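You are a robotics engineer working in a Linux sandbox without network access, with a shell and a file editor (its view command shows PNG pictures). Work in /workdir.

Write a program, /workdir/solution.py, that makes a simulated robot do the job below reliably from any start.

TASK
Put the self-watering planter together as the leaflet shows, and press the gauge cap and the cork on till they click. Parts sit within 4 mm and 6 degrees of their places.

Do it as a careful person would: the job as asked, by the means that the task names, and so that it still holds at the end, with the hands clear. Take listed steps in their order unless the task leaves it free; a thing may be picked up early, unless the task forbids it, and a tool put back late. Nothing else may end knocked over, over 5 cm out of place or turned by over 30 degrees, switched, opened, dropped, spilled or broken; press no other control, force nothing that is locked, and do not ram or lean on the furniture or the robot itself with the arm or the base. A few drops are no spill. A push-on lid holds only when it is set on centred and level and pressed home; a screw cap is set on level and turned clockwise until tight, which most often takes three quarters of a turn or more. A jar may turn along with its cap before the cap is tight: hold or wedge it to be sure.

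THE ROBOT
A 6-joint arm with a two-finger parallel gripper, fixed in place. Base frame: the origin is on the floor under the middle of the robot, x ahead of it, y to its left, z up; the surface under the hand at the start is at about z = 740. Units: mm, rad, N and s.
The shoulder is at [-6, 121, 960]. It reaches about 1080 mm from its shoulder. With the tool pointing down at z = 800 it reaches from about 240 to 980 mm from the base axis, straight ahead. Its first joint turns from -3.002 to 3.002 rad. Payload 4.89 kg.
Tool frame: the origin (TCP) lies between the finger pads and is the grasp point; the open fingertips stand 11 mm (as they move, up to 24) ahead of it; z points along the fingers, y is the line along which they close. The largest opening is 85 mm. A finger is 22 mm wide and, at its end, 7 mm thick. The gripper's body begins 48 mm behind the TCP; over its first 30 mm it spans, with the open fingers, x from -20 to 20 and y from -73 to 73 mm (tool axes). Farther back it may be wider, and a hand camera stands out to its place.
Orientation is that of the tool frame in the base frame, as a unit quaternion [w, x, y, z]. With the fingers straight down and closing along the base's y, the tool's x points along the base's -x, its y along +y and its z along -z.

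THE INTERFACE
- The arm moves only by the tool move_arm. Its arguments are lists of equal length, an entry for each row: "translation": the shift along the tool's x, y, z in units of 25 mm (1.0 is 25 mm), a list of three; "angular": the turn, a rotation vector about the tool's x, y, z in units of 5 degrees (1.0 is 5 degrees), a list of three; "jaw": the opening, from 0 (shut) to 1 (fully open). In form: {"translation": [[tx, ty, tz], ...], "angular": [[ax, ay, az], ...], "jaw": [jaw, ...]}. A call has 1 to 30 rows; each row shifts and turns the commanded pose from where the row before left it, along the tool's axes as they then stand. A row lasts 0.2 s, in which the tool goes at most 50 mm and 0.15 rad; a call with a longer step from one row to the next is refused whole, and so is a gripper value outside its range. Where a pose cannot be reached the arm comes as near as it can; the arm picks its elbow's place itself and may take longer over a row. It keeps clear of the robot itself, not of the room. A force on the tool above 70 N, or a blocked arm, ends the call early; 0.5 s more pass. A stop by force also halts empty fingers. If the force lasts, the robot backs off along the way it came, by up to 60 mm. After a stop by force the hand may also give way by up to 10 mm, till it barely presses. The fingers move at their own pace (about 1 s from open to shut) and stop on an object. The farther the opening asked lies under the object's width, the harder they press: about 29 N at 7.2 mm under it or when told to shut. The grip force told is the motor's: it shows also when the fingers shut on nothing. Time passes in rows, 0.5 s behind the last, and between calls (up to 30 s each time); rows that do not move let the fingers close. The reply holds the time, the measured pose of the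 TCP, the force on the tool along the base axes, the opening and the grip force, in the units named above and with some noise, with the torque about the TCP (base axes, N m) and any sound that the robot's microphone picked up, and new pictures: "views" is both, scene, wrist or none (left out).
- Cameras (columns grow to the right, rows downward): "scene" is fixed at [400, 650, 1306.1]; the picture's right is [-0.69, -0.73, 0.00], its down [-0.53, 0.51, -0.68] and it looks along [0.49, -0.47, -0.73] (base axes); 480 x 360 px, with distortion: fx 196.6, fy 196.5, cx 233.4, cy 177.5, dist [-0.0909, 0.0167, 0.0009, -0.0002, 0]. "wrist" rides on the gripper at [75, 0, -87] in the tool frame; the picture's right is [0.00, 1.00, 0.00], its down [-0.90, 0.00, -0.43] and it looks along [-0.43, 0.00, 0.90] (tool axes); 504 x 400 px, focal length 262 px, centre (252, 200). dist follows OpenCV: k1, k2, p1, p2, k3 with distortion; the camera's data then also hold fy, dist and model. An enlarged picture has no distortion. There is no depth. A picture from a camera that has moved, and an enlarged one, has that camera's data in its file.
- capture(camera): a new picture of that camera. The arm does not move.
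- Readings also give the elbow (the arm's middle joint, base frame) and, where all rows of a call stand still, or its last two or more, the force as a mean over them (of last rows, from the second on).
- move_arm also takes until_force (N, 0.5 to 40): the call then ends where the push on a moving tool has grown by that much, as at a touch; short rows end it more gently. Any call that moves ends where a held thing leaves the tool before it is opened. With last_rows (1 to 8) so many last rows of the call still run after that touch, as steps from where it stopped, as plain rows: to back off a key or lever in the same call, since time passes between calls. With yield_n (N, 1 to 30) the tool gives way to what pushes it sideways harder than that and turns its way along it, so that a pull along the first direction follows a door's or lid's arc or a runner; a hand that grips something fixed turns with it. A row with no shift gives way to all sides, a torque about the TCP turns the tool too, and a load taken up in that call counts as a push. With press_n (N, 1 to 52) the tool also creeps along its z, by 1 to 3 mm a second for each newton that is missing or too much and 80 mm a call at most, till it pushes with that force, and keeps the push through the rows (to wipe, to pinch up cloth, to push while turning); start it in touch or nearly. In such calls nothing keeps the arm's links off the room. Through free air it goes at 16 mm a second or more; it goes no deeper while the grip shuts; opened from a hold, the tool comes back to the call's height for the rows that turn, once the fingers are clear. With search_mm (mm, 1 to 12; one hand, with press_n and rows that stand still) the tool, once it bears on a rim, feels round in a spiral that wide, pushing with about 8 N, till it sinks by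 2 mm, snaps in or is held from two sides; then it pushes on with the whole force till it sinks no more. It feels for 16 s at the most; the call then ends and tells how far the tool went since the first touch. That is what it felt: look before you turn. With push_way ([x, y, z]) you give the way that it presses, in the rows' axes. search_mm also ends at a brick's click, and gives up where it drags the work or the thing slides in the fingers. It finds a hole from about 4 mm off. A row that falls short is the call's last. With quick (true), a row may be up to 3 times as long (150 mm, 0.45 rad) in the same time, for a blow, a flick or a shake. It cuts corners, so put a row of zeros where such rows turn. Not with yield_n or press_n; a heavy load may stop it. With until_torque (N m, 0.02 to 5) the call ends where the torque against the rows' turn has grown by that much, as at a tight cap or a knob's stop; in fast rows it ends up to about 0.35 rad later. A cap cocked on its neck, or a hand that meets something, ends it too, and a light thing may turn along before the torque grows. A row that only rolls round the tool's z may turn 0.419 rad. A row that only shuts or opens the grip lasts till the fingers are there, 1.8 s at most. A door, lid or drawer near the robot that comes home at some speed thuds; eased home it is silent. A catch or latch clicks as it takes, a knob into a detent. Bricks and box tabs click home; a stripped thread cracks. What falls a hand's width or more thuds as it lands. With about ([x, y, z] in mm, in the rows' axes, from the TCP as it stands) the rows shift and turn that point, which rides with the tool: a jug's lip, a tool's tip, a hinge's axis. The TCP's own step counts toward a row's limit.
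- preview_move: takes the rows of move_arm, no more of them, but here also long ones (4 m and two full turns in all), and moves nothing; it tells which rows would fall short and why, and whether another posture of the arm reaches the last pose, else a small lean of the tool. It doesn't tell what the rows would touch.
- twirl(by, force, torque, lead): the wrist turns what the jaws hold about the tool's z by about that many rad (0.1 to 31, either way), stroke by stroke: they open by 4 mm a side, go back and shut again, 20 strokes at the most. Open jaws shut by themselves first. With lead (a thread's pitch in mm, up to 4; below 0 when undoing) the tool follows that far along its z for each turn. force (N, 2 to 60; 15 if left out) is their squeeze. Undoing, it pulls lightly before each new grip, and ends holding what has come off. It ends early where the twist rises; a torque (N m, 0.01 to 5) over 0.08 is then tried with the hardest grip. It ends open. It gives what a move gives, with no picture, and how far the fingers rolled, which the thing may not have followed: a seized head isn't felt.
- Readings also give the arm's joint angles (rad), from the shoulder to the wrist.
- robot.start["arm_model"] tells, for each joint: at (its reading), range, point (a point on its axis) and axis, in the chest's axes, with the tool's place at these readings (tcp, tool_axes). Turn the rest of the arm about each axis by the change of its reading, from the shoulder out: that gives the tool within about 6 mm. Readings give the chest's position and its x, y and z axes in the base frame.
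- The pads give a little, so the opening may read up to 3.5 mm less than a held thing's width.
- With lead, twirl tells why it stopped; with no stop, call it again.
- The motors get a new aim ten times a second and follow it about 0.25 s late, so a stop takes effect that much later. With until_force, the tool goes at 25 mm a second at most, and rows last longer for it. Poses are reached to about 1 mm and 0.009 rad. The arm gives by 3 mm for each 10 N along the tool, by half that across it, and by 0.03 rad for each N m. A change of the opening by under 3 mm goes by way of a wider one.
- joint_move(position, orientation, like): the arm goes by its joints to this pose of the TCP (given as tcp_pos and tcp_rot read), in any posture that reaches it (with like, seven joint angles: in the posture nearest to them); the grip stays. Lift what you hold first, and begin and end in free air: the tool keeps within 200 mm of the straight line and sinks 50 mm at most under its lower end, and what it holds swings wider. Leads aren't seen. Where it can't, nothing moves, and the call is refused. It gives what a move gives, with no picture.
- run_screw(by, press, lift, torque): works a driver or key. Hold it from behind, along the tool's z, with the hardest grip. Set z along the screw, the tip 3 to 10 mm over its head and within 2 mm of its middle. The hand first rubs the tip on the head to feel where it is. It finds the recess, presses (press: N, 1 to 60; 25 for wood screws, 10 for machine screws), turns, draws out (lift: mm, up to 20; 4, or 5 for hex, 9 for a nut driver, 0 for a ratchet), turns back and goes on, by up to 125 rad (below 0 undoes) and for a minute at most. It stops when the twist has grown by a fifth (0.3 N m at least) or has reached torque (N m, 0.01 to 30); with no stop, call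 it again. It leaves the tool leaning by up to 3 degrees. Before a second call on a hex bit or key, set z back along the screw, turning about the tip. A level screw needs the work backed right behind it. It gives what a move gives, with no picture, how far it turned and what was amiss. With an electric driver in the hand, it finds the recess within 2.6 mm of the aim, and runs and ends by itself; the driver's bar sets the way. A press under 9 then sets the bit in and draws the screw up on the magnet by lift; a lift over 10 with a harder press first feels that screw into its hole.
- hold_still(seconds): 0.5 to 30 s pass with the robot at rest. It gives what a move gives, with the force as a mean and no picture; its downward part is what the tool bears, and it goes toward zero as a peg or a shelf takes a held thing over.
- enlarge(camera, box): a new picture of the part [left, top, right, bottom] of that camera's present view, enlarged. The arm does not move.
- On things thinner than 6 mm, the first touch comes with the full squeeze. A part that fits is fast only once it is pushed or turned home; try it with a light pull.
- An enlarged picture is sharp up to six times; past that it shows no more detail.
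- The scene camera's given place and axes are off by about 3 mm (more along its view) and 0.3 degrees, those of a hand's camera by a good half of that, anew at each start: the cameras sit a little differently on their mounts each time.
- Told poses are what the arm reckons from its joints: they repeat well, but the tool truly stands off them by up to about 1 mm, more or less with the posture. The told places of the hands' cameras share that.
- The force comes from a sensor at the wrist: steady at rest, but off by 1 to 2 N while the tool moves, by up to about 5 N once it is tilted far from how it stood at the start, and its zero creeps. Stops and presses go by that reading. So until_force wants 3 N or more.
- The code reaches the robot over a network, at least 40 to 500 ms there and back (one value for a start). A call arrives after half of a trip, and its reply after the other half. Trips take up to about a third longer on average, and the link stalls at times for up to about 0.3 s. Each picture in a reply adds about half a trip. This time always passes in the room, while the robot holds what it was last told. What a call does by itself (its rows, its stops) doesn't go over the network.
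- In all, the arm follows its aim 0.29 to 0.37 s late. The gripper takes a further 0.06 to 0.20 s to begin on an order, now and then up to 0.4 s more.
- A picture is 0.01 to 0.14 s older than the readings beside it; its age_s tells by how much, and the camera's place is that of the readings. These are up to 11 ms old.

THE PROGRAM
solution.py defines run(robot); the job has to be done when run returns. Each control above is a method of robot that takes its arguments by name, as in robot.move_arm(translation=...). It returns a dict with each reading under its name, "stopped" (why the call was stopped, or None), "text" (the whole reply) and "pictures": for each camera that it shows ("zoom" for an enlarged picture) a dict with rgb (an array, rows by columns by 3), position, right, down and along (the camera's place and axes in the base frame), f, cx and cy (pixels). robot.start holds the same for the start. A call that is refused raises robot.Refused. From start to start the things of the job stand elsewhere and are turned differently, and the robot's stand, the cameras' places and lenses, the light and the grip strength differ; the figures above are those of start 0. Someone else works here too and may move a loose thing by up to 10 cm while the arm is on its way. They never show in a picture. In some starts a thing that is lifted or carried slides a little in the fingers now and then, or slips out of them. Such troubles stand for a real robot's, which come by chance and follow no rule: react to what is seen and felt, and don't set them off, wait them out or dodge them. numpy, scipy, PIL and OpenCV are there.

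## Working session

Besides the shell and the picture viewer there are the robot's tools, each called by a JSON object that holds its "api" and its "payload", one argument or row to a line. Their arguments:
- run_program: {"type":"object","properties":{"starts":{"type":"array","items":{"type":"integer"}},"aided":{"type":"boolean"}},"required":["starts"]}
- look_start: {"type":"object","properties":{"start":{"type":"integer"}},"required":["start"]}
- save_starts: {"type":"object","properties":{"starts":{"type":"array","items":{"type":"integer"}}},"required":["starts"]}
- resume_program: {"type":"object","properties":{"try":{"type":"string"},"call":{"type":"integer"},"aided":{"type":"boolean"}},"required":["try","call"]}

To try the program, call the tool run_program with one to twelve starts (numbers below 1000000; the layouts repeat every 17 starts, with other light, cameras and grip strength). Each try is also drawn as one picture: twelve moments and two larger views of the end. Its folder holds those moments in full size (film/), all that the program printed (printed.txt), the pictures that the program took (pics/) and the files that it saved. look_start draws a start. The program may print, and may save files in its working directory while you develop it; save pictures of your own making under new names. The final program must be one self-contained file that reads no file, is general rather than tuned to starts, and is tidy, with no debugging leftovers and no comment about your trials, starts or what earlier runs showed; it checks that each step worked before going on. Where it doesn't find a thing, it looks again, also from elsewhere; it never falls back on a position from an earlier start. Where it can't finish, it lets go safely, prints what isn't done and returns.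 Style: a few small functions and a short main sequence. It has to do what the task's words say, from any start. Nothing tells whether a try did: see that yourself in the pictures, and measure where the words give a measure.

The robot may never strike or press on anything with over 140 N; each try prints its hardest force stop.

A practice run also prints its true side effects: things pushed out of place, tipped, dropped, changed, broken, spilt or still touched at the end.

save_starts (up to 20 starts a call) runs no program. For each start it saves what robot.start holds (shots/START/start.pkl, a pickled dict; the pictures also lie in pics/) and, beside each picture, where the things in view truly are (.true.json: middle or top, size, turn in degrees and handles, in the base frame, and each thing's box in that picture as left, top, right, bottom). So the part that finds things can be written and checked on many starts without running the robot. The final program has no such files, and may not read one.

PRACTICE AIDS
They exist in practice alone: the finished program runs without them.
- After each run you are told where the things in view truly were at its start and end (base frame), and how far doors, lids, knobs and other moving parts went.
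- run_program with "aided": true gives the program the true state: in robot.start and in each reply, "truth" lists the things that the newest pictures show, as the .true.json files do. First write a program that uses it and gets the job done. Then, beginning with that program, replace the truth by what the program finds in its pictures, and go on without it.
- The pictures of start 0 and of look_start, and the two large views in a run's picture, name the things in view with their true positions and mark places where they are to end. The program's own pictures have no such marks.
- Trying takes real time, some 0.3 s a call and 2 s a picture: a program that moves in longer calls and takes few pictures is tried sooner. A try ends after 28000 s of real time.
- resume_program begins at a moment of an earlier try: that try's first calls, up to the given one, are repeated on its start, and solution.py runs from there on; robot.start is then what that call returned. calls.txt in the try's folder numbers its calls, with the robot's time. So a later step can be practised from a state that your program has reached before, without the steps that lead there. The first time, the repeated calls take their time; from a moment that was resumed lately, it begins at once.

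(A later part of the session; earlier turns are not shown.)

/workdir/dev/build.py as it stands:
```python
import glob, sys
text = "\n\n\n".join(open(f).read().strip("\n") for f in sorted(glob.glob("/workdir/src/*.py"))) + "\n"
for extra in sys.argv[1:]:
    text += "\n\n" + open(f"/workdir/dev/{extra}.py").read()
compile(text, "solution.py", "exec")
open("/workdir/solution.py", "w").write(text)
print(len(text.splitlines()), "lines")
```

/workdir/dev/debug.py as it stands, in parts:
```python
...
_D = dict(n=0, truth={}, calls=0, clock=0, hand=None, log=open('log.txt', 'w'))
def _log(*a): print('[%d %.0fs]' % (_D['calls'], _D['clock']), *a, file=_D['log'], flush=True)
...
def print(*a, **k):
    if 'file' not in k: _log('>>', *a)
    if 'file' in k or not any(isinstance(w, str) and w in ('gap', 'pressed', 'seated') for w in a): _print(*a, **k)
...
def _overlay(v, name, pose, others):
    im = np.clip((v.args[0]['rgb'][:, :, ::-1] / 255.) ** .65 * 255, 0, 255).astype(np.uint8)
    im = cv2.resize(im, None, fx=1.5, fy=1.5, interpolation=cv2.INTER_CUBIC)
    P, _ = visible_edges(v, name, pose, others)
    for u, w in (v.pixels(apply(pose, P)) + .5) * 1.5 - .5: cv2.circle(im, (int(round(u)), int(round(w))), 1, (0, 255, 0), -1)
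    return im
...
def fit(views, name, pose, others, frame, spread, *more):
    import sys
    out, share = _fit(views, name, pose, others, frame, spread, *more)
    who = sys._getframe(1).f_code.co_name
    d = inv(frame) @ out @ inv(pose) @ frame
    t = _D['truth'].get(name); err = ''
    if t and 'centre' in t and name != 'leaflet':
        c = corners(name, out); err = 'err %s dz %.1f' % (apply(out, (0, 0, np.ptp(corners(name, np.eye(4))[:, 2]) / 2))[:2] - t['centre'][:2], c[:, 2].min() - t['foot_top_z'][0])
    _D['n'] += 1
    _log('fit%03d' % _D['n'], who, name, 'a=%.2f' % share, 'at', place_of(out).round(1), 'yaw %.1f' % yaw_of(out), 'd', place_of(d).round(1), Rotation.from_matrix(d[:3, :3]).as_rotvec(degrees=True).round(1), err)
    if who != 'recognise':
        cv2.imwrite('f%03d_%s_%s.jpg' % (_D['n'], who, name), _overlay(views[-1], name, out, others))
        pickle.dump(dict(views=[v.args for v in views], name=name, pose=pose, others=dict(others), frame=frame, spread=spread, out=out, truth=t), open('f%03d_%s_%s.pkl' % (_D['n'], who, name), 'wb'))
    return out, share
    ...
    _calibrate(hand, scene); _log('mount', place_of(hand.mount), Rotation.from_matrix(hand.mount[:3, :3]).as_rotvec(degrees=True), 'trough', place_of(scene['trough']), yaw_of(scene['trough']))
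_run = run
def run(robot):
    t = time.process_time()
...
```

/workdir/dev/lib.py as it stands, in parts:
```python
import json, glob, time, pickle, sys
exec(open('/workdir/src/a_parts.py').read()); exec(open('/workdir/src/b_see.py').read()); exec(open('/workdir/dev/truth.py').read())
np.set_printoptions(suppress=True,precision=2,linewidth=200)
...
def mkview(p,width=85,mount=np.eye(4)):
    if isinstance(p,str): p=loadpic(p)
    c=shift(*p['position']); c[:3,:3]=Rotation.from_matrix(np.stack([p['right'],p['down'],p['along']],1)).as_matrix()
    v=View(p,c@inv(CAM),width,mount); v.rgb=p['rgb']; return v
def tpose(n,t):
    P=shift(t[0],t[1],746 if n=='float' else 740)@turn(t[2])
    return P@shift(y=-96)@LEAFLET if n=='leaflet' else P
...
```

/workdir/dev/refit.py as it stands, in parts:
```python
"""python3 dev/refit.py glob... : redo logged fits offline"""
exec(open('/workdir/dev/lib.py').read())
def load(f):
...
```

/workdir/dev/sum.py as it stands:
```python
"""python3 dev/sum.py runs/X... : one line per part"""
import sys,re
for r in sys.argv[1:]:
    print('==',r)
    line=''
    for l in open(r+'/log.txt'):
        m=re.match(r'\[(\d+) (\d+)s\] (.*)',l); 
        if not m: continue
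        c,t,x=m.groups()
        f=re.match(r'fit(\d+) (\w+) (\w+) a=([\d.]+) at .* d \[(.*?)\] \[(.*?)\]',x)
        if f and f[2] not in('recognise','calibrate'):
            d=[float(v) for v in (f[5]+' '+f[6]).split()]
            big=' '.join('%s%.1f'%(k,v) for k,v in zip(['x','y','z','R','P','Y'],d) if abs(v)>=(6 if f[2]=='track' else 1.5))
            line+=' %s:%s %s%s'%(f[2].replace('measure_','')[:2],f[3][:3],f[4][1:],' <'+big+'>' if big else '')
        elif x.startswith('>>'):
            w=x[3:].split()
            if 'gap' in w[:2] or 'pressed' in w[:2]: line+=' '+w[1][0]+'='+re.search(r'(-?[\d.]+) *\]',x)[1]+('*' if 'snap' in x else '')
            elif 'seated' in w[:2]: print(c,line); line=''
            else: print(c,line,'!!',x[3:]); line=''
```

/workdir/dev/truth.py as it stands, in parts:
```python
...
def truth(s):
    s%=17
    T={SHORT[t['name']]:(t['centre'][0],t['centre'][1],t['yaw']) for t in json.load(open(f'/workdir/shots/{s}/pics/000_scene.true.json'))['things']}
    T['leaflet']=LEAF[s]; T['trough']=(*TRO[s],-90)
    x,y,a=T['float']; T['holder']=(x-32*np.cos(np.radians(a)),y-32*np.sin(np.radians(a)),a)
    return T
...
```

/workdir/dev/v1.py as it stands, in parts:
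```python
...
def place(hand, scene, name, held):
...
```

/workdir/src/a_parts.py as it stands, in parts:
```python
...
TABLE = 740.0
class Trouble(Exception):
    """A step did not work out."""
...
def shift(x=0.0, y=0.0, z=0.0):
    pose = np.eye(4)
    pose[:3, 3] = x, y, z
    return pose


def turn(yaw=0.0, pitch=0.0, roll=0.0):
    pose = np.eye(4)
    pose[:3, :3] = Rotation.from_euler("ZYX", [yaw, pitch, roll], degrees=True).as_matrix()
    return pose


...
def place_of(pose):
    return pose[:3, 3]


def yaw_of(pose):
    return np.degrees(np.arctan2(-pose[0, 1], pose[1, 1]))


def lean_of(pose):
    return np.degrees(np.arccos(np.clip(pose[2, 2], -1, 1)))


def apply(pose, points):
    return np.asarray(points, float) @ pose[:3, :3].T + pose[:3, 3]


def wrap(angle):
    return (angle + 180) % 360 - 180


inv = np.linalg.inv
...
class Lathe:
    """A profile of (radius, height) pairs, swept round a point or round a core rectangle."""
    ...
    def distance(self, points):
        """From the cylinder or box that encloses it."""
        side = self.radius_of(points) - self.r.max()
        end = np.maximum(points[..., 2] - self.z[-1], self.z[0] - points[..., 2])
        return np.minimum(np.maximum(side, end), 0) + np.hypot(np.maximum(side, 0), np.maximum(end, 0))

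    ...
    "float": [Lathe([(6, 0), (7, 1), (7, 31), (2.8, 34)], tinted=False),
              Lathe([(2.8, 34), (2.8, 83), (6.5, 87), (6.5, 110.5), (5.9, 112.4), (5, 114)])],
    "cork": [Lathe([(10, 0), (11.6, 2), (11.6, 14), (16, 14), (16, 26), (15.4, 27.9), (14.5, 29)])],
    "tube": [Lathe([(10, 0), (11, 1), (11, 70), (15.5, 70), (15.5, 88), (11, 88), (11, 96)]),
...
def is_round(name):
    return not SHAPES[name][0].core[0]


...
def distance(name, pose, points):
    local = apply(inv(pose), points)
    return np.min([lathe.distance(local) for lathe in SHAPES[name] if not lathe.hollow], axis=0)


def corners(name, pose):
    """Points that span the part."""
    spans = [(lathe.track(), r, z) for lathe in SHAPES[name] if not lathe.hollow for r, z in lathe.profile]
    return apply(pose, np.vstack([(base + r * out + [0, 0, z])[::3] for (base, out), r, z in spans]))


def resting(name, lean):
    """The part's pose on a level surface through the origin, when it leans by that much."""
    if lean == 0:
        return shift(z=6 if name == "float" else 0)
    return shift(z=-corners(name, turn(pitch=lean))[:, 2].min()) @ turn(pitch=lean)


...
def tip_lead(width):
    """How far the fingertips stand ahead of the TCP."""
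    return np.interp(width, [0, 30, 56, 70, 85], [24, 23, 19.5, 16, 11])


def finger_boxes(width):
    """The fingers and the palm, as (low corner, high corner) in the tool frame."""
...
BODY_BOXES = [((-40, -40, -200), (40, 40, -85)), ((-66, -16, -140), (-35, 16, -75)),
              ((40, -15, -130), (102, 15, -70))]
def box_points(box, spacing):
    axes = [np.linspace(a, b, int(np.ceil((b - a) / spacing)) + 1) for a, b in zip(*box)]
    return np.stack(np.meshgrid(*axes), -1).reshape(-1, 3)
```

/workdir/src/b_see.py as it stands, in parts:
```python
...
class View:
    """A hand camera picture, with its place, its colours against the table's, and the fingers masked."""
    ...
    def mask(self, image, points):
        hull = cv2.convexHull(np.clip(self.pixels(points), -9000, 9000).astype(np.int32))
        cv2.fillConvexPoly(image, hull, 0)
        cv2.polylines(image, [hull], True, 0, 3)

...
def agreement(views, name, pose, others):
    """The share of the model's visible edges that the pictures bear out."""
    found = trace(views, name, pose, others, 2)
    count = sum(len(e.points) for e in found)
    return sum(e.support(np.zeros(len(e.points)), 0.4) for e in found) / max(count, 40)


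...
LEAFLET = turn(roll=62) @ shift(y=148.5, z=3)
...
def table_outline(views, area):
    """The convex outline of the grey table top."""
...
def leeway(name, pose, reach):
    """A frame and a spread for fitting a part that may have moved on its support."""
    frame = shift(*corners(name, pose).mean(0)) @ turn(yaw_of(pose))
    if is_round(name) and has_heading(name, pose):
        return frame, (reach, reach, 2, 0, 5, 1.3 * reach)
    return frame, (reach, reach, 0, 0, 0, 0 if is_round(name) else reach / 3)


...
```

```bash
cd /workdir && python3 - <<'EOF'
p='/workdir/src/a_parts.py'; s=open(p).read()
s=s.replace("Lathe([(2.8, 34), (2.8, 83), (6.5, 87), (6.5, 110.5), (5.9, 112.4), (5, 114)])]","Lathe([(2.8, 34), (2.8, 83), (6.5, 87), (6.5, 110.5), (5.9, 112.4), (5, 113.9), (5, 114)])]")
s=s.replace("[(10, 0), (11.6, 2), (11.6, 14), (16, 14), (16, 26)","[(10.5, 0), (11.8, 3), (11.8, 13), (16, 13), (16, 26)")
s=s.replace('''    if lean == 0:
        return shift(z=6 if name == "float" else 0)
''','')
open(p,'w').write(s)
EOF
cat > src/c_arm.py <<'EOF'
# ---------------------------------------------------------------- the arm

SHOULDER = np.array([60.0, 0.0, 960.0])
DOWN = turn(pitch=180)
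OPEN = 85.0


def posture(tool):
    """For a pose of the tool: the first and the last joint's angle, and the centres of the three wrist joints."""
    wrist = apply(tool, (0, 0, -242))
    x, y, _ = wrist - SHOULDER
    swing = np.degrees(np.arctan2(y, x) - np.arcsin(134 / max(np.hypot(x, y), 134)))
    side = turn(swing)[:3, 1]
    link = np.cross(side, tool[:3, 2])
    link *= 100 / np.linalg.norm(link)
    roll = np.degrees(np.arctan2(link @ tool[:3, 1], link @ tool[:3, 0]))
    return swing, roll, np.array([wrist, wrist + link, wrist + link - 134 * side])


def reachable(tool):
    _, roll, joints = posture(tool)
    outer, _, inner = joints - SHOULDER
    return np.linalg.norm(inner) < 805 and np.hypot(*outer[:2]) > 280 and abs(roll) < 165


def raised(tool, height):
    """The pose at that height or higher, drawn towards the base as far as the reach asks."""
    tool = shift(z=max(height - tool[2, 3], 0)) @ tool
    inward = shift(*(SHOULDER - place_of(tool))[:2] / 80)
    while not reachable(tool) and np.hypot(*tool[:2, 3]) > 600:
        tool = inward @ tool
    return tool


def heading(tool):
    """The tool's yaw, counted the way that the wrist turns to get there."""
    swing, roll, _ = posture(tool)
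    return swing + roll + wrap(yaw_of(tool) - swing - roll)


def between(start, goal, pace):
    """Poses up to goal, pace mm apart at most."""
    yaws = heading(start), heading(goal)
    first, last = (Rotation.from_matrix((turn(-yaw) @ p)[:3, :3]) for yaw, p in zip(yaws, (start, goal)))
    lean, way = (first.inv() * last).as_rotvec(), place_of(goal) - place_of(start)
    angle = abs(yaws[1] - yaws[0]) + np.degrees(np.linalg.norm(lean))
    count = int(max(np.linalg.norm(way) / pace, angle / min(pace, 7.5))) + 1
    for share in np.arange(1, count + 1) / count:
        pose = shift(*(place_of(start) + share * way)) @ turn(yaws[0] + share * (yaws[1] - yaws[0]))
        pose[:3, :3] = pose[:3, :3] @ (first * Rotation.from_rotvec(share * lean)).as_matrix()
        yield pose


def hand_points(opening):
    fingers = [box_points(box, 8) for box in finger_boxes(opening)]
    return np.vstack(fingers + [box_points(box, 16) for box in BODY_BOXES])


def clearance(tool, points, things):
    """The least gap between the things and the wrist or the points that ride with the tool."""
    world, joints = apply(tool, points), posture(tool)[2]
    gaps = [joints[:, 2].min() - TABLE - 70]
    for name, pose in things.items():
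        gaps.append(distance(name, pose, joints).min() - 70)
        if distance(name, pose, world[::40]).min() < 110:
            gaps.append(distance(name, pose, world).min())
    return min(gaps)


class Hand:
    """The gripper with its camera; part names what it holds, and held is that part's pose in the tool frame."""

    def __init__(self, robot):
        self.robot, self.opening, self.mount = robot, OPEN, np.eye(4)
        self.part, self.held, self.clicked = None, None, False
        self.note(robot.start)
        self.lens = View(robot.start["pictures"]["wrist"], self.pose, self.width, self.mount)
        self.eye = inv(self.pose) @ self.lens.camera

    def note(self, reply):
        self.pose = shift(*reply["tcp_pos"])
        self.pose[:3, :3] = Rotation.from_quat(np.roll(reply["tcp_rot"], -1)).as_matrix()
        self.width = reply["width"]
        self.clicked |= any(sound in str(reply.get("heard")) for sound in ("snap", "click"))
        if self.part and (self.width < 4 or "left the tool" in str(reply["stopped"])):
            self.part = None
            raise Trouble("it slipped out of the fingers")

    def load(self):
        """What it holds, as a scene of its own."""
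        return {self.part: self.pose @ self.held} if self.part else {}

    def points(self):
        """Points that span the hand and what it holds, in the tool frame."""
        points = hand_points(max(self.width, self.opening))
        return np.vstack([points, corners(self.part, self.held)]) if self.part else points

    def follow(self, poses, **options):
        """Runs one row for each pose; tells why it stopped, if it did."""
        steps = [inv(a) @ b for a, b in zip([self.pose, *poses], poses)]
        for rows in (steps[k:k + 30] for k in range(0, len(steps), 30)):
            turns = Rotation.from_matrix(np.array(rows)[:, :3, :3]).as_rotvec(degrees=True)
            try:
                reply = self.robot.move_arm(
                    translation=[(place_of(row) / 25).tolist() for row in rows], angular=(turns / 5).tolist(),
                    jaw=[self.opening / OPEN] * len(rows), **options)
            except self.robot.Refused as refusal:
                raise Trouble(f"a move was refused ({refusal})") from None
            self.note(reply)
            if reply["stopped"]:
                return reply["stopped"]
        return None

    def move(self, *goals, pace=40):
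        """Goes through the goals in free air and comes to rest at the last."""
        for _ in range(3):
            legs = zip([self.pose, *goals], goals)
            stopped = self.follow([pose for leg in legs for pose in between(*leg, pace)] + [goals[-1]])
            miss = np.linalg.norm(place_of(self.pose) - place_of(goals[-1]))
            if stopped or miss > 25:
                raise Trouble(f"the arm was stopped on its way ({stopped or 'out of reach'})")
            if miss < 1.5:
                return
            goals = goals[-1:]

    def lift(self, rise):
        self.move(raised(self.pose, self.pose[2, 3] + rise), pace=15)

    def travel(self, goal, things):
        """Up, across and down, at the lowest height at which hand and load pass well clear."""
        points = self.points()
        for height in range(900, 1200, 25):
            way = raised(self.pose, height), raised(goal, height)
            if all(clearance(pose, points, things) > 30 for pose in [way[0], *between(*way, 30)]):
                break
        self.move(*way, goal)

    def feel(self, goal, pace, force=6):
        """Goes towards goal; tells whether it touched something first."""
        return bool(self.follow(list(between(self.pose, goal, pace)), until_force=force))

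    def press(self, force, rows, **options):
        """Presses straight down."""
        self.follow([self.pose] * rows, press_n=force, push_way=(-self.pose[2, :3]).tolist(), **options)

    def grip(self, opening):
        self.part, self.opening = None, float(min(opening, OPEN))
        self.follow([self.pose] * 2)

    def look(self, points=None, margin=10):
        """A picture, enlarged round the points if any are given."""
        size = self.lens.size
        low, span = 0 * size, size
        if points is not None:
            camera = self.pose @ self.eye @ self.mount
            pixels = np.clip(self.lens.pixels(points, camera), 0, size)
            border = margin * self.lens.f / np.linalg.norm(points.mean(0) - place_of(camera))
            span = size * np.clip(((np.ptp(pixels, axis=0) + 2 * border) / size).max(), 0.25, 1)
            low = np.clip((pixels.min(0) + pixels.max(0) - span) / 2, 0, size - span)
        reply = self.robot.enlarge(camera="wrist", box=np.rint([*low, *(low + span)]).astype(int).tolist())
        return View(reply["pictures"]["zoom"], self.pose, self.width, self.mount)
EOF
cat > src/d_job.py <<'EOF'
# ---------------------------------------------------------------- knowing where things are

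AREA = np.array([(230, -400), (1150, 850)])
STATIONS = [(470, 420), (470, 0), (760, -20), (720, 440)]
LOOKS = (0, 70, -70)
THINGS = ["trough", "leaflet", "cover", "wick", "holder", "blue", "orange", "green", "float", "cork", "tube", "cap"]
# the leans at which a fallen part comes to rest
FALLEN = {"green": [79], "orange": [79], "blue": [79], "tube": [86.5], "float": [0, 63, 90, 117],
          "cap": [90, 180], "cork": [68, 90, 180]}


class Scene(dict):
    """The things' poses by name, with the table's outline and the parts that make up the planter."""

    def __init__(self):
        super().__init__()
        self.table, self.planter = None, ["trough"]

    def without(self, *names):
        return {name: pose for name, pose in self.items() if name not in names}

    def anchor(self):
        """The part by which the planter is measured."""
        return "cover" if "cover" in self.planter else "trough"

    def standing(self, name):
        """How a thing stands, relative to the table under it."""
        heights = {"float": 6, "cover": 69 * ("cover" in self.planter)}
        return LEAFLET if name == "leaflet" else shift(z=heights.get(name, 0))

    def put(self, name, pose):
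        """Notes a thing's pose; the planter keeps its ends, and its parts go along with it."""
        if name in self.planter and name in self:
            change = pose @ turn(180 * (pose[:3, 0] @ self[name][:3, 0] < 0)) @ inv(self[name])
            self.update({part: change @ self[part] for part in self.planter})
        else:
            self[name] = pose


def roomiest(options, room, enough):
    """The first option with enough room, else the one with the most; and its room."""
    best = None
    for option in options:
        gap = room(option)
        if best is None or gap > best[1]:
            best = option, gap
        if gap >= enough:
            break
    return best or (None, -np.inf)


def view_from(hand, things, x, y, height, yaw, points=None):
    """A picture from above that place, from the given height or as much higher as the things ask."""
    hand.opening = 0 if hand.part else OPEN
    tools = (raised(shift(x, y) @ turn(yaw) @ DOWN, z) for z in np.arange(height, 1150, 25))
    hand.travel(roomiest(tools, lambda tool: clearance(tool, hand.points(), things), 30)[0], things)
    view = hand.look(points)
    for name, pose in hand.load().items():
        view.mask(view.free, corners(name, pose))
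    return view


def survey(hand, scene, yaw, missing=()):
    """Looks over the table and notes where the known things and the missing ones stand; returns the pictures."""
    hand.move(raised(hand.pose, 1130))
    views = [view_from(hand, scene, x, y, 1130, yaw) for x, y in STATIONS]
    if scene.table is None:
        scene.table = table_outline(views, AREA)
    for name in THINGS:
        if name in missing or name in scene and (name not in scene.planter or name == scene.anchor()):
            others = scene.without(name, *scene.planter[:3] * (name in scene.planter))
            pose = recognise(views, name, [scene.standing(name)], others, scene.table, AREA)
            if pose is not None:
                scene.put(name, pose)
    return views


def explore(hand, scene):
    """Finds every thing, looking from other sides for any that doesn't show."""
    for yaw in LOOKS:
        survey(hand, scene, yaw, THINGS)
        if len(scene) == len(THINGS):
            return
    if "trough" not in scene:
        raise Trouble("the trough is not to be seen")


def calibrate(hand, scene):
    """Corrects the camera's told place by measuring the trough from several sides; finds the cradle's end."""
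    pose, others = scene["trough"], scene.without("trough")
    sightings = []
    for yaw in (-90, 0, 90, -45, 45, -110, 110):
        x, y, _ = apply(shift(*place_of(pose)) @ turn(yaw), (-35, 0, 0))
        view = view_from(hand, scene, x, y, 1050, yaw)
        seen, _ = fit([view], "trough", pose, others, shift(*place_of(pose)), (10, 10, 7, 0, 0, 2), 8)
        sightings.append((view, seen))
        for group in combinations(sightings, 3):
            terms = np.vstack([np.hstack([np.eye(3)[:, :2], -view.camera[:3, :3]]) for view, _ in group])
            places = np.hstack([place_of(seen) - (0, 0, TABLE) for _, seen in group])
            solution = np.linalg.lstsq(terms, places, rcond=None)[0]
            if np.abs(terms @ solution - places).max() < 0.9:
                hand.mount = shift(*solution[2:])
                pose = shift(*solution[:2], TABLE) @ turn(yaw_of(group[0][1]))
                view = hand.look()
                scene["trough"] = max(pose, pose @ turn(180), key=lambda p: agreement([view], "cradle", p, {}))
                return
    raise Trouble("the trough can't be measured")


def track(hand, scene, name):
    """Measures a thing afresh from where the hand is; tells whether it is still about where it was."""
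    pose, others = scene[name], scene.without(name) | hand.load()
    pose, share = fit([hand.look(corners(name, pose), 12)], name, pose, others, *leeway(name, pose, 8))
    if share > 0.45:
        scene.put(name, pose)
    return share > 0.45


def locate(hand, scene, name):
    """Looks all over the table for a lost part, then closely at how it lies; tells whether it was found."""
    rests = [scene.standing(name)] + [resting(name, lean) for lean in FALLEN.get(name, [])]
    views, ruled_out = [], {}
    for yaw in LOOKS:
        views += survey(hand, scene, yaw)
        guess = recognise(views, name, rests, scene | ruled_out, scene.table, AREA)
        if guess is None:
            continue
        low, high = np.percentile(corners(name, guess), [0, 100], axis=0) + [[-25, -25, 0], [25, 25, 0]]
        x, y, _ = (low + high) / 2
        close = [view_from(hand, scene, x, y, 950, np.degrees(np.arctan2(y, x)) + side, box_points((low, high), 500))
                 for side in (-100, -10, 80)]
        pose = recognise(close, name, rests, scene, scene.table, np.array([low[:2] - 30, high[:2] + 30]))
        if pose is not None and agreement(close, name, pose, scene) > 0.4:
            scene[name] = pose
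            return True
        ruled_out = {name: guess}
    return False


# ---------------------------------------------------------------- choosing a grip

@dataclass
class Step:
    """How a part goes onto its base, and how it is held."""
    base: str
    seat: tuple             # x and z of the part's place, in the base's frame
    entry: float            # the part first meets its base this far above its place
    width: float            # the opening with the part held
    height: float           # of the fingertips above the part's underside
    holds: tuple = tuple((0, side) for side in range(0, 360, 15))  # where along it, and from which side
    aside: tuple = (0, 0)   # in the tool frame: from there the camera sees past the part to its base
    slack: float = 8        # once it is this near its place, nothing can hold it up
    clicks: bool = False


STEPS = {
    "wick": Step("trough", (-40, 7), 68, 30, 28, ((-10, 0), (10, 180), (-30, 0), (30, 180)), (0, 90), 3),
    "cover": Step("trough", (0, 69), 6, 21, 6, ((-6, 90), (-6, 270)), (-70, 0), 3),
    "green": Step("cover", (-108, -24), 42, 56.4, 46),
    "orange": Step("cover", (-40, -24), 42, 56.4, 44),
    "blue": Step("cover", (28, -24), 42, 56.4, 44),
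    "tube": Step("cover", (128, -52), 70, 30.4, 72),
    "float": Step("tube", (0, 4), 92, 12.5, 97),
    "cap": Step("tube", (0, 88), 8, 30.4, 20, clicks=True),
    "cork": Step("cover", (83, 22), 14, 31.4, 15.5, clicks=True),
}
SPARE = 20


def seat_of(scene, name):
    step = STEPS[name]
    return scene[step.base] @ shift(x=step.seat[0], z=step.seat[1])


def grip_at(name, spot, height, side, tilt):
    """The tool's pose, in the part's frame, that pinches it there."""
    return shift(x=spot, z=height) @ turn(side, tilt) @ DOWN @ shift(z=6 - tip_lead(STEPS[name].width))


def upright_grips(name, pose):
    """Grips for a part that stands; the plainest come first."""
    step = STEPS[name]
    holds = sorted(step.holds, key=lambda hold: (abs(hold[0]), abs(wrap(yaw_of(pose) + hold[1] - 45))))
    for tilt in (0, -8, 8, -16, 16, -24, 24, -32, 32):
        height = step.height + 6 * np.cos(np.radians(tilt)) + 11 * np.sin(np.radians(abs(tilt)))
        yield from (grip_at(name, spot, height, side, tilt) for spot, side in holds)


def turning_grips(name, pose, lean):
    """Grips for a fallen part that is to be set down at that lean; those that tilt the hand least come first."""
    fingertips = box_points(finger_boxes(STEPS[name].width)[0], 50)
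    options = []
    for side, tilt in product(range(0, 360, 30), range(-160, 161, 8)):
        grip = grip_at(name, 0, STEPS[name].height + 6, side, tilt)
        tool = pose @ grip
        steepest = 180 - min(lean_of(tool), lean_of(turn(pitch=lean) @ turn(-side) @ grip))
        if abs(tool[2, 1]) < 0.2 and steepest < 75:
            rise = max(TABLE + 3 - apply(tool, fingertips)[:, 2].min(), 0)
            options.append((steepest, inv(pose) @ shift(z=rise) @ tool))
    return [grip for _, grip in sorted(options, key=lambda option: option[0])]


def room_at(tool, points, things, rise):
    """The least clearance on the way down to a pose; -inf if that is out of reach or in the table."""
    way = [shift(z=z) @ tool for z in np.linspace(0, rise, 4)]
    if not (reachable(way[0]) and reachable(way[-1])) or apply(tool, points)[:, 2].min() < TABLE + 1:
        return -np.inf
    return min(clearance(pose, points, things) for pose in way)


def placing(scene, name, held):
    """The tool's pose that brings a part, held like this, to its place; and the room there."""
    step, seat = STEPS[name], seat_of(scene, name)
    spins = range(0, 360, 90) if is_round(name) else (0, 180) if name == "wick" else (0,)
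    tools = [seat @ turn(spin - is_round(name) * yaw_of(inv(held))) @ inv(held) for spin in spins]
    tools.sort(key=lambda tool: abs(wrap(yaw_of(tool) - yaw_of(seat) - 180)))
    things, points = scene.without(name, "trough", "cover", "wick", step.base), hand_points(step.width + 7)
    return roomiest(tools, lambda tool: room_at(tool, points, things, step.entry + 30), 4)


def free_spot(scene, name, near):
    """A place on the table, near that point and in easy reach, with room for the part and the hand."""
    spots = box_points(((400, -300, TABLE + 30), (800, 700, TABLE + 30)), 25)
    spots = spots[np.hypot(spots[:, 0], spots[:, 1]) < 820]
    rooms = [[cv2.pointPolygonTest(scene.table, (x, y), True) for x, y, _ in spots]]
    rooms += [distance(other, pose, spots) for other, pose in scene.without(name).items()]
    lack = np.maximum(corners(name, np.eye(4))[:, 0].max() + 90 - np.min(rooms, axis=0), 0)
    x, y, _ = spots[np.argmin(10 * lack + np.linalg.norm(spots - near, axis=1))]
    return shift(x, y, TABLE)


def parking(scene, name, held, spot, lean):
    """The tool's pose that sets a part, held like this, down on that spot at that lean; and the room there."""
    rest = resting(name, lean) @ turn(-yaw_of(inv(held)))
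    tools = [spot @ turn(spin) @ rest @ inv(held) for spin in range(0, 360, 30)]
    tools.sort(key=lambda tool: abs(posture(tool)[1]))
    points = np.vstack([hand_points(STEPS[name].width + SPARE), corners(name, held @ inv(rest) @ shift(z=2) @ rest)])
    return roomiest(tools, lambda tool: room_at(tool, points, scene.without(name), 60), 20)


def choose_grip(scene, name, grips, destination):
    """The grip that leaves room both where the part is and where it is going."""
    points, things = hand_points(STEPS[name].width + SPARE), scene.without(name)

    def room(grip):
        gap = room_at(scene[name] @ grip, points, things, 75)
        return min(gap, 3 * destination(inv(grip))[1]) if gap > -3 else gap

    grip, gap = roomiest(grips, room, 12)
    if gap <= -3:
        del scene[name]
        raise Trouble("there is no room to take it")
    return grip


# ---------------------------------------------------------------- handling a part

def take(hand, scene, name, grip):
    """Grips a part and lifts it."""
    width = STEPS[name].width
    hand.opening = width + SPARE
    hand.travel(shift(z=75) @ scene[name] @ grip, scene)
    there = track(hand, scene, name)
    goal = scene.pop(name) @ grip
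    if not there:
        raise Trouble("it is no longer where it was")
    hand.move(shift(z=45) @ goal)
    if not hand.feel(goal, 5):
        hand.grip(0)
    if abs(hand.width - width) > 3:
        hand.grip(width + SPARE)
        hand.lift(75)
        raise Trouble("the fingers missed it")
    hand.part, hand.held, hand.clicked = name, inv(grip), False
    hand.lift(50)


def measure_held(hand, scene):
    """Notes how the part sits in the fingers now."""
    name, pose = hand.part, hand.pose @ hand.held
    pinch = hand.pose @ shift(z=tip_lead(hand.width) - 6)
    spread = (4, 0.3, 5, 0.3, 9, 0 if is_round(name) else 1)
    pose, _ = fit([hand.look(corners(name, pose))], name, pose, scene, pinch, spread, 8)
    hand.held = inv(hand.pose) @ pose


def set_down(hand, scene, spot, lean=0):
    """Sets the held part down on the table."""
    name = hand.part
    hand.travel(shift(z=60) @ parking(scene, name, hand.held, spot, lean)[0], scene)
    measure_held(hand, scene)
    goal = parking(scene, name, hand.held, spot, lean)[0]
    hand.travel(shift(z=30) @ goal, scene)
    hand.move(shift(z=12) @ goal, pace=10)
    hand.feel(shift(z=-12) @ goal, 1.5, 4)
    hand.grip(hand.width + SPARE)
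    if lean == 0:
        scene[name] = spot @ turn(yaw_of(goal @ hand.held))
    hand.lift(75)


def stand_up(hand, scene, name):
    """Stands a fallen part on its foot; one that is upside down is first laid on its side."""
    pose = scene[name]
    lean, spot = 90 * (lean_of(pose) > 140), free_spot(scene, name, place_of(pose))
    grips = turning_grips(name, pose, lean)
    take(hand, scene, name, choose_grip(scene, name, grips, lambda held: parking(scene, name, held, spot, lean)))
    set_down(hand, scene, spot, lean)


def bring(hand, scene, name):
    """Carries the held part over the planter and measures where that stands."""
    step = STEPS[name]
    for yaw in LOOKS:
        hand.travel(shift(z=step.entry + 120) @ placing(scene, name, hand.held)[0] @ shift(*step.aside), scene)
        if track(hand, scene, scene.anchor()):
            return
        survey(hand, scene, yaw)
    raise Trouble("the planter is not to be seen")


def insert(hand, step, goal, search):
    """Lowers the held part by touch and presses it on if it is to click; tells whether it got home."""
    def gap():
        return hand.pose[2, 3] - goal[2, 3]

    hand.move(shift(z=step.entry + 12) @ goal, shift(z=step.entry + 4) @ goal, pace=10)
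    for force in (6, 9, 12):
        hand.feel(shift(z=-5) @ goal, 1.7, force)
        if gap() < (step.entry / 2 if step.clicks else 2):
            break
    if search and gap() > min(step.slack, step.entry - 2):
        hand.press(12, 3, search_mm=2)
    if not step.clicks:
        return gap() < step.slack
    for force in (25, 40):
        if gap() < step.entry + 1:
            hand.press(force, 10)
        if hand.clicked:
            break
    return hand.clicked


def put_in(hand, scene, name):
    """Takes a standing part to its place and lets go of it there."""
    step = STEPS[name]
    grips = upright_grips(name, scene[name])
    take(hand, scene, name, choose_grip(scene, name, grips, lambda held: placing(scene, name, held)))
    for attempt in range(4):
        bring(hand, scene, name)
        hand.move(shift(z=step.entry + 30) @ placing(scene, name, hand.held)[0], pace=25)
        measure_held(hand, scene)
        goal = placing(scene, name, hand.held)[0]
        home = insert(hand, step, goal, search=attempt > 0)
        if home:
            hand.grip(step.width + 7)
        hand.lift(goal[2, 3] + step.entry + 40 - hand.pose[2, 3])
        if home:
            return
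    raise Trouble("it won't go in")


def is_seated(hand, scene, name):
    """Looks at a part's place from two sides; tells whether the part sits there as it should."""
    seat = seat_of(scene, name)
    points = corners(name, seat)
    views = [view_from(hand, scene, *place_of(seat)[:2], points[:, 2].max() + 90, yaw, points) for yaw in (90, 0)]
    middle = shift(*apply(seat, (0, 0, STEPS[name].height)))
    pose, share = fit(views, name, seat, scene, middle, (5, 5, 6, 4, 4, 0 if is_round(name) else 2), 8)
    if share < 0.5:
        return False
    off = np.linalg.norm(place_of(inv(middle) @ pose @ inv(seat) @ middle))
    seated = off < 4 and lean_of(pose) < 6 and (hand.clicked or not STEPS[name].clicks)
    scene[name] = seat if seated else pose
    return seated


# ---------------------------------------------------------------- the job

def free_hand(hand, scene):
    if hand.part:
        set_down(hand, scene, free_spot(scene, hand.part, place_of(hand.pose)))


def install(hand, scene, name):
    """Works on one part until it is seen in its place."""
    for _ in range(10):
        try:
            free_hand(hand, scene)
            found = name in scene or locate(hand, scene, name)
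            if found and lean_of(scene[name]) > 30:
                stand_up(hand, scene, name)
                continue
            if found:
                put_in(hand, scene, name)
            if is_seated(hand, scene, name):
                scene.planter.append(name)
                return
            if not found and name not in scene:
                break
        except Trouble as trouble:
            print(f"{name}: {trouble}")
    raise Trouble(f"the {name} could not be put in")


def withdraw(hand, scene):
    try:
        free_hand(hand, scene)
        hand.move(raised(hand.pose, 1050))
    except Trouble as trouble:
        print(f"while withdrawing: {trouble}")


def run(robot):
    hand, scene = Hand(robot), Scene()
    try:
        explore(hand, scene)
        calibrate(hand, scene)
        for name in STEPS:
            install(hand, scene, name)
    except Trouble as trouble:
        print(f"Stopped: {trouble}. Not done: {', '.join(name for name in STEPS if name not in scene.planter)}.")
    withdraw(hand, scene)
EOF
python3 - <<'EOF'
p='/workdir/dev/debug.py'; s=open(p).read()
s=s.replace("_run = run\n","""_insert = insert
def insert(hand, step, goal, search):
    out = _insert(hand, step, goal, search); _log('>>', hand.part, 'gap', (place_of(hand.pose) - place_of(goal)).round(1), 'snap' if hand.clicked else ''); return out
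_seated = is_seated
def is_seated(hand, scene, name):
    out = _seated(hand, scene, name); _log('>>', name, 'seated' if out else 'NOT SEATED'); return out
_locate = locate
def locate(hand, scene, name):
    out = _locate(hand, scene, name); t = _D['truth'].get(name)
    _log('>>', 'located', name, *((corners(name, scene[name]).mean(0).round(), 'lean %.0f' % lean_of(scene[name])) if out else ['NOT']), *(('truth', t['centre'], t['tilt']) if t else ())); return out
_recognise = recognise
def recognise(views, name, rests, others, table, area):
    t = time.process_time(); out = _recognise(views, name, rests, others, table, area)
    _log('   recog', name, len(views), None if out is None else (corners(name, out).mean(0).round(), round(lean_of(out)), round(agreement(views, name, out, others), 2)), '%.1fs' % (time.process_time() - t))
    if len(rests) > 1:
        _D['n'] += 1; pickle.dump(dict(views=[v.args for v in views], name=name, rests=rests, others=dict(others), table=table, area=area, out=out, truth=_D['truth'].get(name)), open('r%03d_%s.pkl' % (_D['n'], name), 'wb'))
        if out is not None: cv2.imwrite('r%03d_%s.jpg' % (_D['n'], name), _overlay(views[-2], name, out, others))
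    return out
_run = run
""")
s=s.replace("""    d = inv(frame) @ out""","""    if who == 'recognise': return out, share
    d = inv(frame) @ out""")
open(p,'w').write(s)
p='/workdir/dev/sum.py'; s=open(p).read()
s=s.replace("f[2].replace('measure_','')","f[2].replace('measure_','').replace('is_','')")
open(p,'w').write(s)
EOF
python3 dev/build.py debug
cat > dev/survtest.py <<'EOF'
"""offline survey regression"""
exec(open('/workdir/dev/lib.py').read()); exec(open('/workdir/src/c_arm.py').read()); exec(open('/workdir/src/d_job.py').read())
for s in map(int,sys.argv[1:]):
    r=glob.glob(f'/workdir/runs/00[67]_start{s}')[0]
    V=[mkview(f'{r}/pics/{k:03d}_wrist.json'.replace('.json','.png')) for k in (3,6,9,12)]
    T=truth(s); sc=Scene(); sc.table=table_outline(V,AREA); t=time.time(); out=[]
    for n in THINGS:
        p=recognise(V,n,[sc.standing(n)],sc,sc.table,AREA)
        if p is None: out.append(n+':NONE'); continue
        sc[n]=p
        if n in T:
            e=np.linalg.norm(place_of(p)[:2]-place_of(tpose(n,T[n]))[:2]); dy=0 if is_round(n) else wrap(yaw_of(p)-T[n][2])
            if n in('trough','wick'): dy=wrap(2*dy)/2
            if e>(15 if n=='leaflet' else 6) or abs(dy)>3: out.append('%s:%.0f/%.0f'%(n,e,dy))
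    print(s,out,'%.0fs'%(time.time()-t),flush=True)
EOF
python3 - <<'EOF'
import json,glob
for f in sorted(glob.glob('/workdir/runs/006_start0/pics/*wrist.json')): j=json.load(open(f)); print(f[-14:],[round(v) for v in j['position']],[round(v,2) for v in j['along']])
EOF
```

```text
1196 lines
000_wrist.json [258, 301, 1140] [0.43, -0.0, -0.9]
002_wrist.json [395, 420, 1216] [0.43, -0.0, -0.9]
003_wrist.json [394, 0, 1216] [0.43, -0.0, -0.9]
005_wrist.json [684, -21, 1216] [0.43, -0.0, -0.9]
006_wrist.json [645, 441, 1216] [0.43, -0.0, -0.9]
008_wrist.json [771, 362, 1132] [-0.0, -0.21, -0.98]
009_wrist.json [707, 300, 1131] [0.21, 0.0, -0.98]
011_wrist.json [771, 238, 1132] [-0.01, 0.2, -0.98]
012_wrist.json [728, 400, 1110] [0.77, 0.05, -0.64]
```

```bash
cd /workdir && sed -i 's/for k in (3,6,9,12)/for k in (2,3,5,6)/' dev/survtest.py && export OMP_NUM_THREADS=1 && (python3 dev/survtest.py 0 1 2 3 4 5 6 7 8 > /tmp/a.txt 2>&1 & python3 dev/survtest.py 9 10 11 12 13 14 15 16 > /tmp/b.txt 2>&1; wait; cat /tmp/a.txt /tmp/b.txt)
```

```text
0 [] 24s
1 [] 23s
Traceback (most recent call last):
  File "/workdir/dev/survtest.py", line 5, in <module>
    V=[mkview(f'{r}/pics/{k:03d}_wrist.json'.replace('.json','.png')) for k in (2,3,5,6)]
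       ~~~~~~^^^^^^^^^^^^^^^^^^^^^^^^^^^^^^^^^^^^^^^^^^^^^^^^^^^^^^^^
  File "<string>", line 8, in mkview
  File "<string>", line 6, in loadpic
FileNotFoundError: [Errno 2] No such file or directory: '/workdir/runs/006_start2/pics/003_wrist.json'
9 [] 25s
10 [] 23s
11 [] 20s
12 [] 27s
13 [] 25s
14 [] 25s
Traceback (most recent call last):
  File "/workdir/dev/survtest.py", line 5, in <module>
    V=[mkview(f'{r}/pics/{k:03d}_wrist.json'.replace('.json','.png')) for k in (2,3,5,6)]
       ~~~~~~^^^^^^^^^^^^^^^^^^^^^^^^^^^^^^^^^^^^^^^^^^^^^^^^^^^^^^^^
  File "<string>", line 8, in mkview
  File "<string>", line 6, in loadpic
FileNotFoundError: [Errno 2] No such file or directory: '/workdir/runs/007_start15/pics/003_wrist.json'
```

```bash
cd /workdir && python3 - <<'EOF'
p='dev/survtest.py'; s=open(p).read()
import re
s=re.sub(r"    V=\[.*\n","    V=[mkview(f) for f in sorted(glob.glob(r+'/pics/*wrist.png'))[1:5]]\n",s); open(p,'w').write(s)
EOF
export OMP_NUM_THREADS=1 && (python3 dev/survtest.py 2 3 4 5 6 > /tmp/a.txt 2>&1 & python3 dev/survtest.py 7 8 15 16 > /tmp/b.txt 2>&1; wait; cat /tmp/a.txt /tmp/b.txt)
cat > dev/knock.py <<'EOF'
# practice only: lets each listed part fall once, right after it was lifted
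_DROP = ['green', 'tube', 'float', 'cap', 'cork']
_take = take
def take(hand, scene, name, grip):
    _take(hand, scene, name, grip)
    if name in _DROP:
        _DROP.remove(name)
        rng = np.random.default_rng(int(hand.pose[0, 3]))
        big = name in ('tube', 'cork', 'wick')
        hand.move(raised(shift(z=rng.uniform(10, 40)) @ hand.pose @ turn(pitch=rng.choice([-1, 1]) * rng.uniform(5 + 20 * big, 15 + 25 * big), roll=rng.uniform(-5, 5)), 0))
        hand.grip(OPEN); hand.follow([hand.pose] * 5)
        raise Trouble('dropped on purpose')
EOF
python3 dev/build.py debug knock
```

```text
2 [] 30s
3 [] 27s
4 [] 26s
5 [] 21s
6 [] 20s
7 [] 29s
8 [] 28s
15 [] 25s
16 [] 20s
1210 lines
```

{"api": "run_program", "payload": {
  "starts": [11],
  "aided": true
}}

```text
start 11: the program ran to its end; ended at 466 s after 193 calls; force stops 0; side effects: planter tube is still touched; picture: runs/020_start11/film.png
truly, at the start (base frame, mm): clay wick middle [623.0, 606.0, 758.0], turned 9.0 degrees; bamboo cover middle [474.0, 392.0, 758.0], turned 179.0 degrees; green potted succulent middle [472.0, 167.0, 795.0], turned -7.0 degrees; orange potted succulent middle [558.0, 205.0, 782.0], turned 27.0 degrees; blue potted succulent middle [533.0, -4.0, 789.0], turned -151.0 degrees; gauge tube middle [738.0, -127.0, 788.0], turned -40.0 degrees; red float middle [806.0, -9.0, 803.0], turned -88.0 degrees; gauge cap middle [818.0, 338.0, 765.0], turned -127.0 degrees; filler cork middle [827.0, 521.0, 755.0], turned -157.0 degrees; ceramic trough middle [720.0, 300.0, 777.0], turned -90.0 degrees
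truly, at the end (base frame, mm): bamboo cover middle [720.0, 300.0, 827.0], turned -90.0 degrees; green potted succulent middle [720.0, 407.0, 840.0], turned -138.0 degrees; orange potted succulent middle [720.0, 340.0, 827.0], turned 71.0 degrees; blue potted succulent middle [720.0, 271.0, 834.0], turned -106.0 degrees; gauge tube middle [711.0, -73.0, 867.0], turned 127.0 degrees; red float middle [806.0, -9.0, 803.0], turned -88.0 degrees; gauge cap middle [818.0, 338.0, 765.0], turned -127.0 degrees; filler cork middle [827.0, 521.0, 755.0], turned -157.0 degrees; gauge holder middle [806.0, 23.0, 758.0], turned -88.0 degrees; ceramic trough middle [720.0, 300.0, 777.0], turned -90.0 degrees
green: dropped on purpose
tube: dropped on purpose
tube: the arm was stopped on its way (stopped in row 20: the arm was blocked; the commanded pose is now the measured one)
tube: the arm was stopped on its way (stopped in row 3: the arm was blocked (forearm on something outside); the commanded pose is now the measured one)
tube: the arm was stopped on its way (stopped in row 3: the arm was blocked (forearm on something outside); the commanded pose is now the measured one)
tube: the arm was stopped on its way (stopped in row 3: the arm was blocked (forearm on something outside); the commanded pose is now the measured one)
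tube: the arm was stopped on its way (stopped in row 3: the arm was blocked (forearm on something outside); the commanded pose is now the measured one)
tube: the arm was stopped on its way (stopped in row 3: the arm was blocked; the commanded pose is now the measured one)
tube: the arm was stopped on its way (stopped in row 3: the arm was blocked (forearm on something outside); the commanded pose is now the measured one)
tube: the arm was stopped on its way (stopped in row 3: the arm was blocked; the commanded pose is now the measured one)
tube: the arm was stopped on its way (stopped in row 3: the arm was blocked (forearm on something outside); the commanded pose is now the measured one)
Stopped: the tube could not be put in. Not done: tube, float, cap, cork.
while withdrawing: the arm was stopped on its way (stopped in row 3: the arm was blocked (forearm on something outside); the commanded pose is now the measured one)
```

```bash
cd /workdir && wc -l src/*.py && ls runs | tail -30
```

```text
  230 src/a_parts.py
  301 src/b_see.py
  161 src/c_arm.py
  423 src/d_job.py
 1115 total
007_start13
007_start14
007_start15
007_start16
007_start9
008_start4
009_start4
010_start4
011_start4
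012_start0
012_start1
012_start2
012_start3
012_start5
012_start6
013_start1
014_start1
015_start0
015_start2
015_start3
015_start5
015_start6
015_start7
016_start6
017_start6
018_start8
019_start10
019_start8
019_start9
020_start11
```

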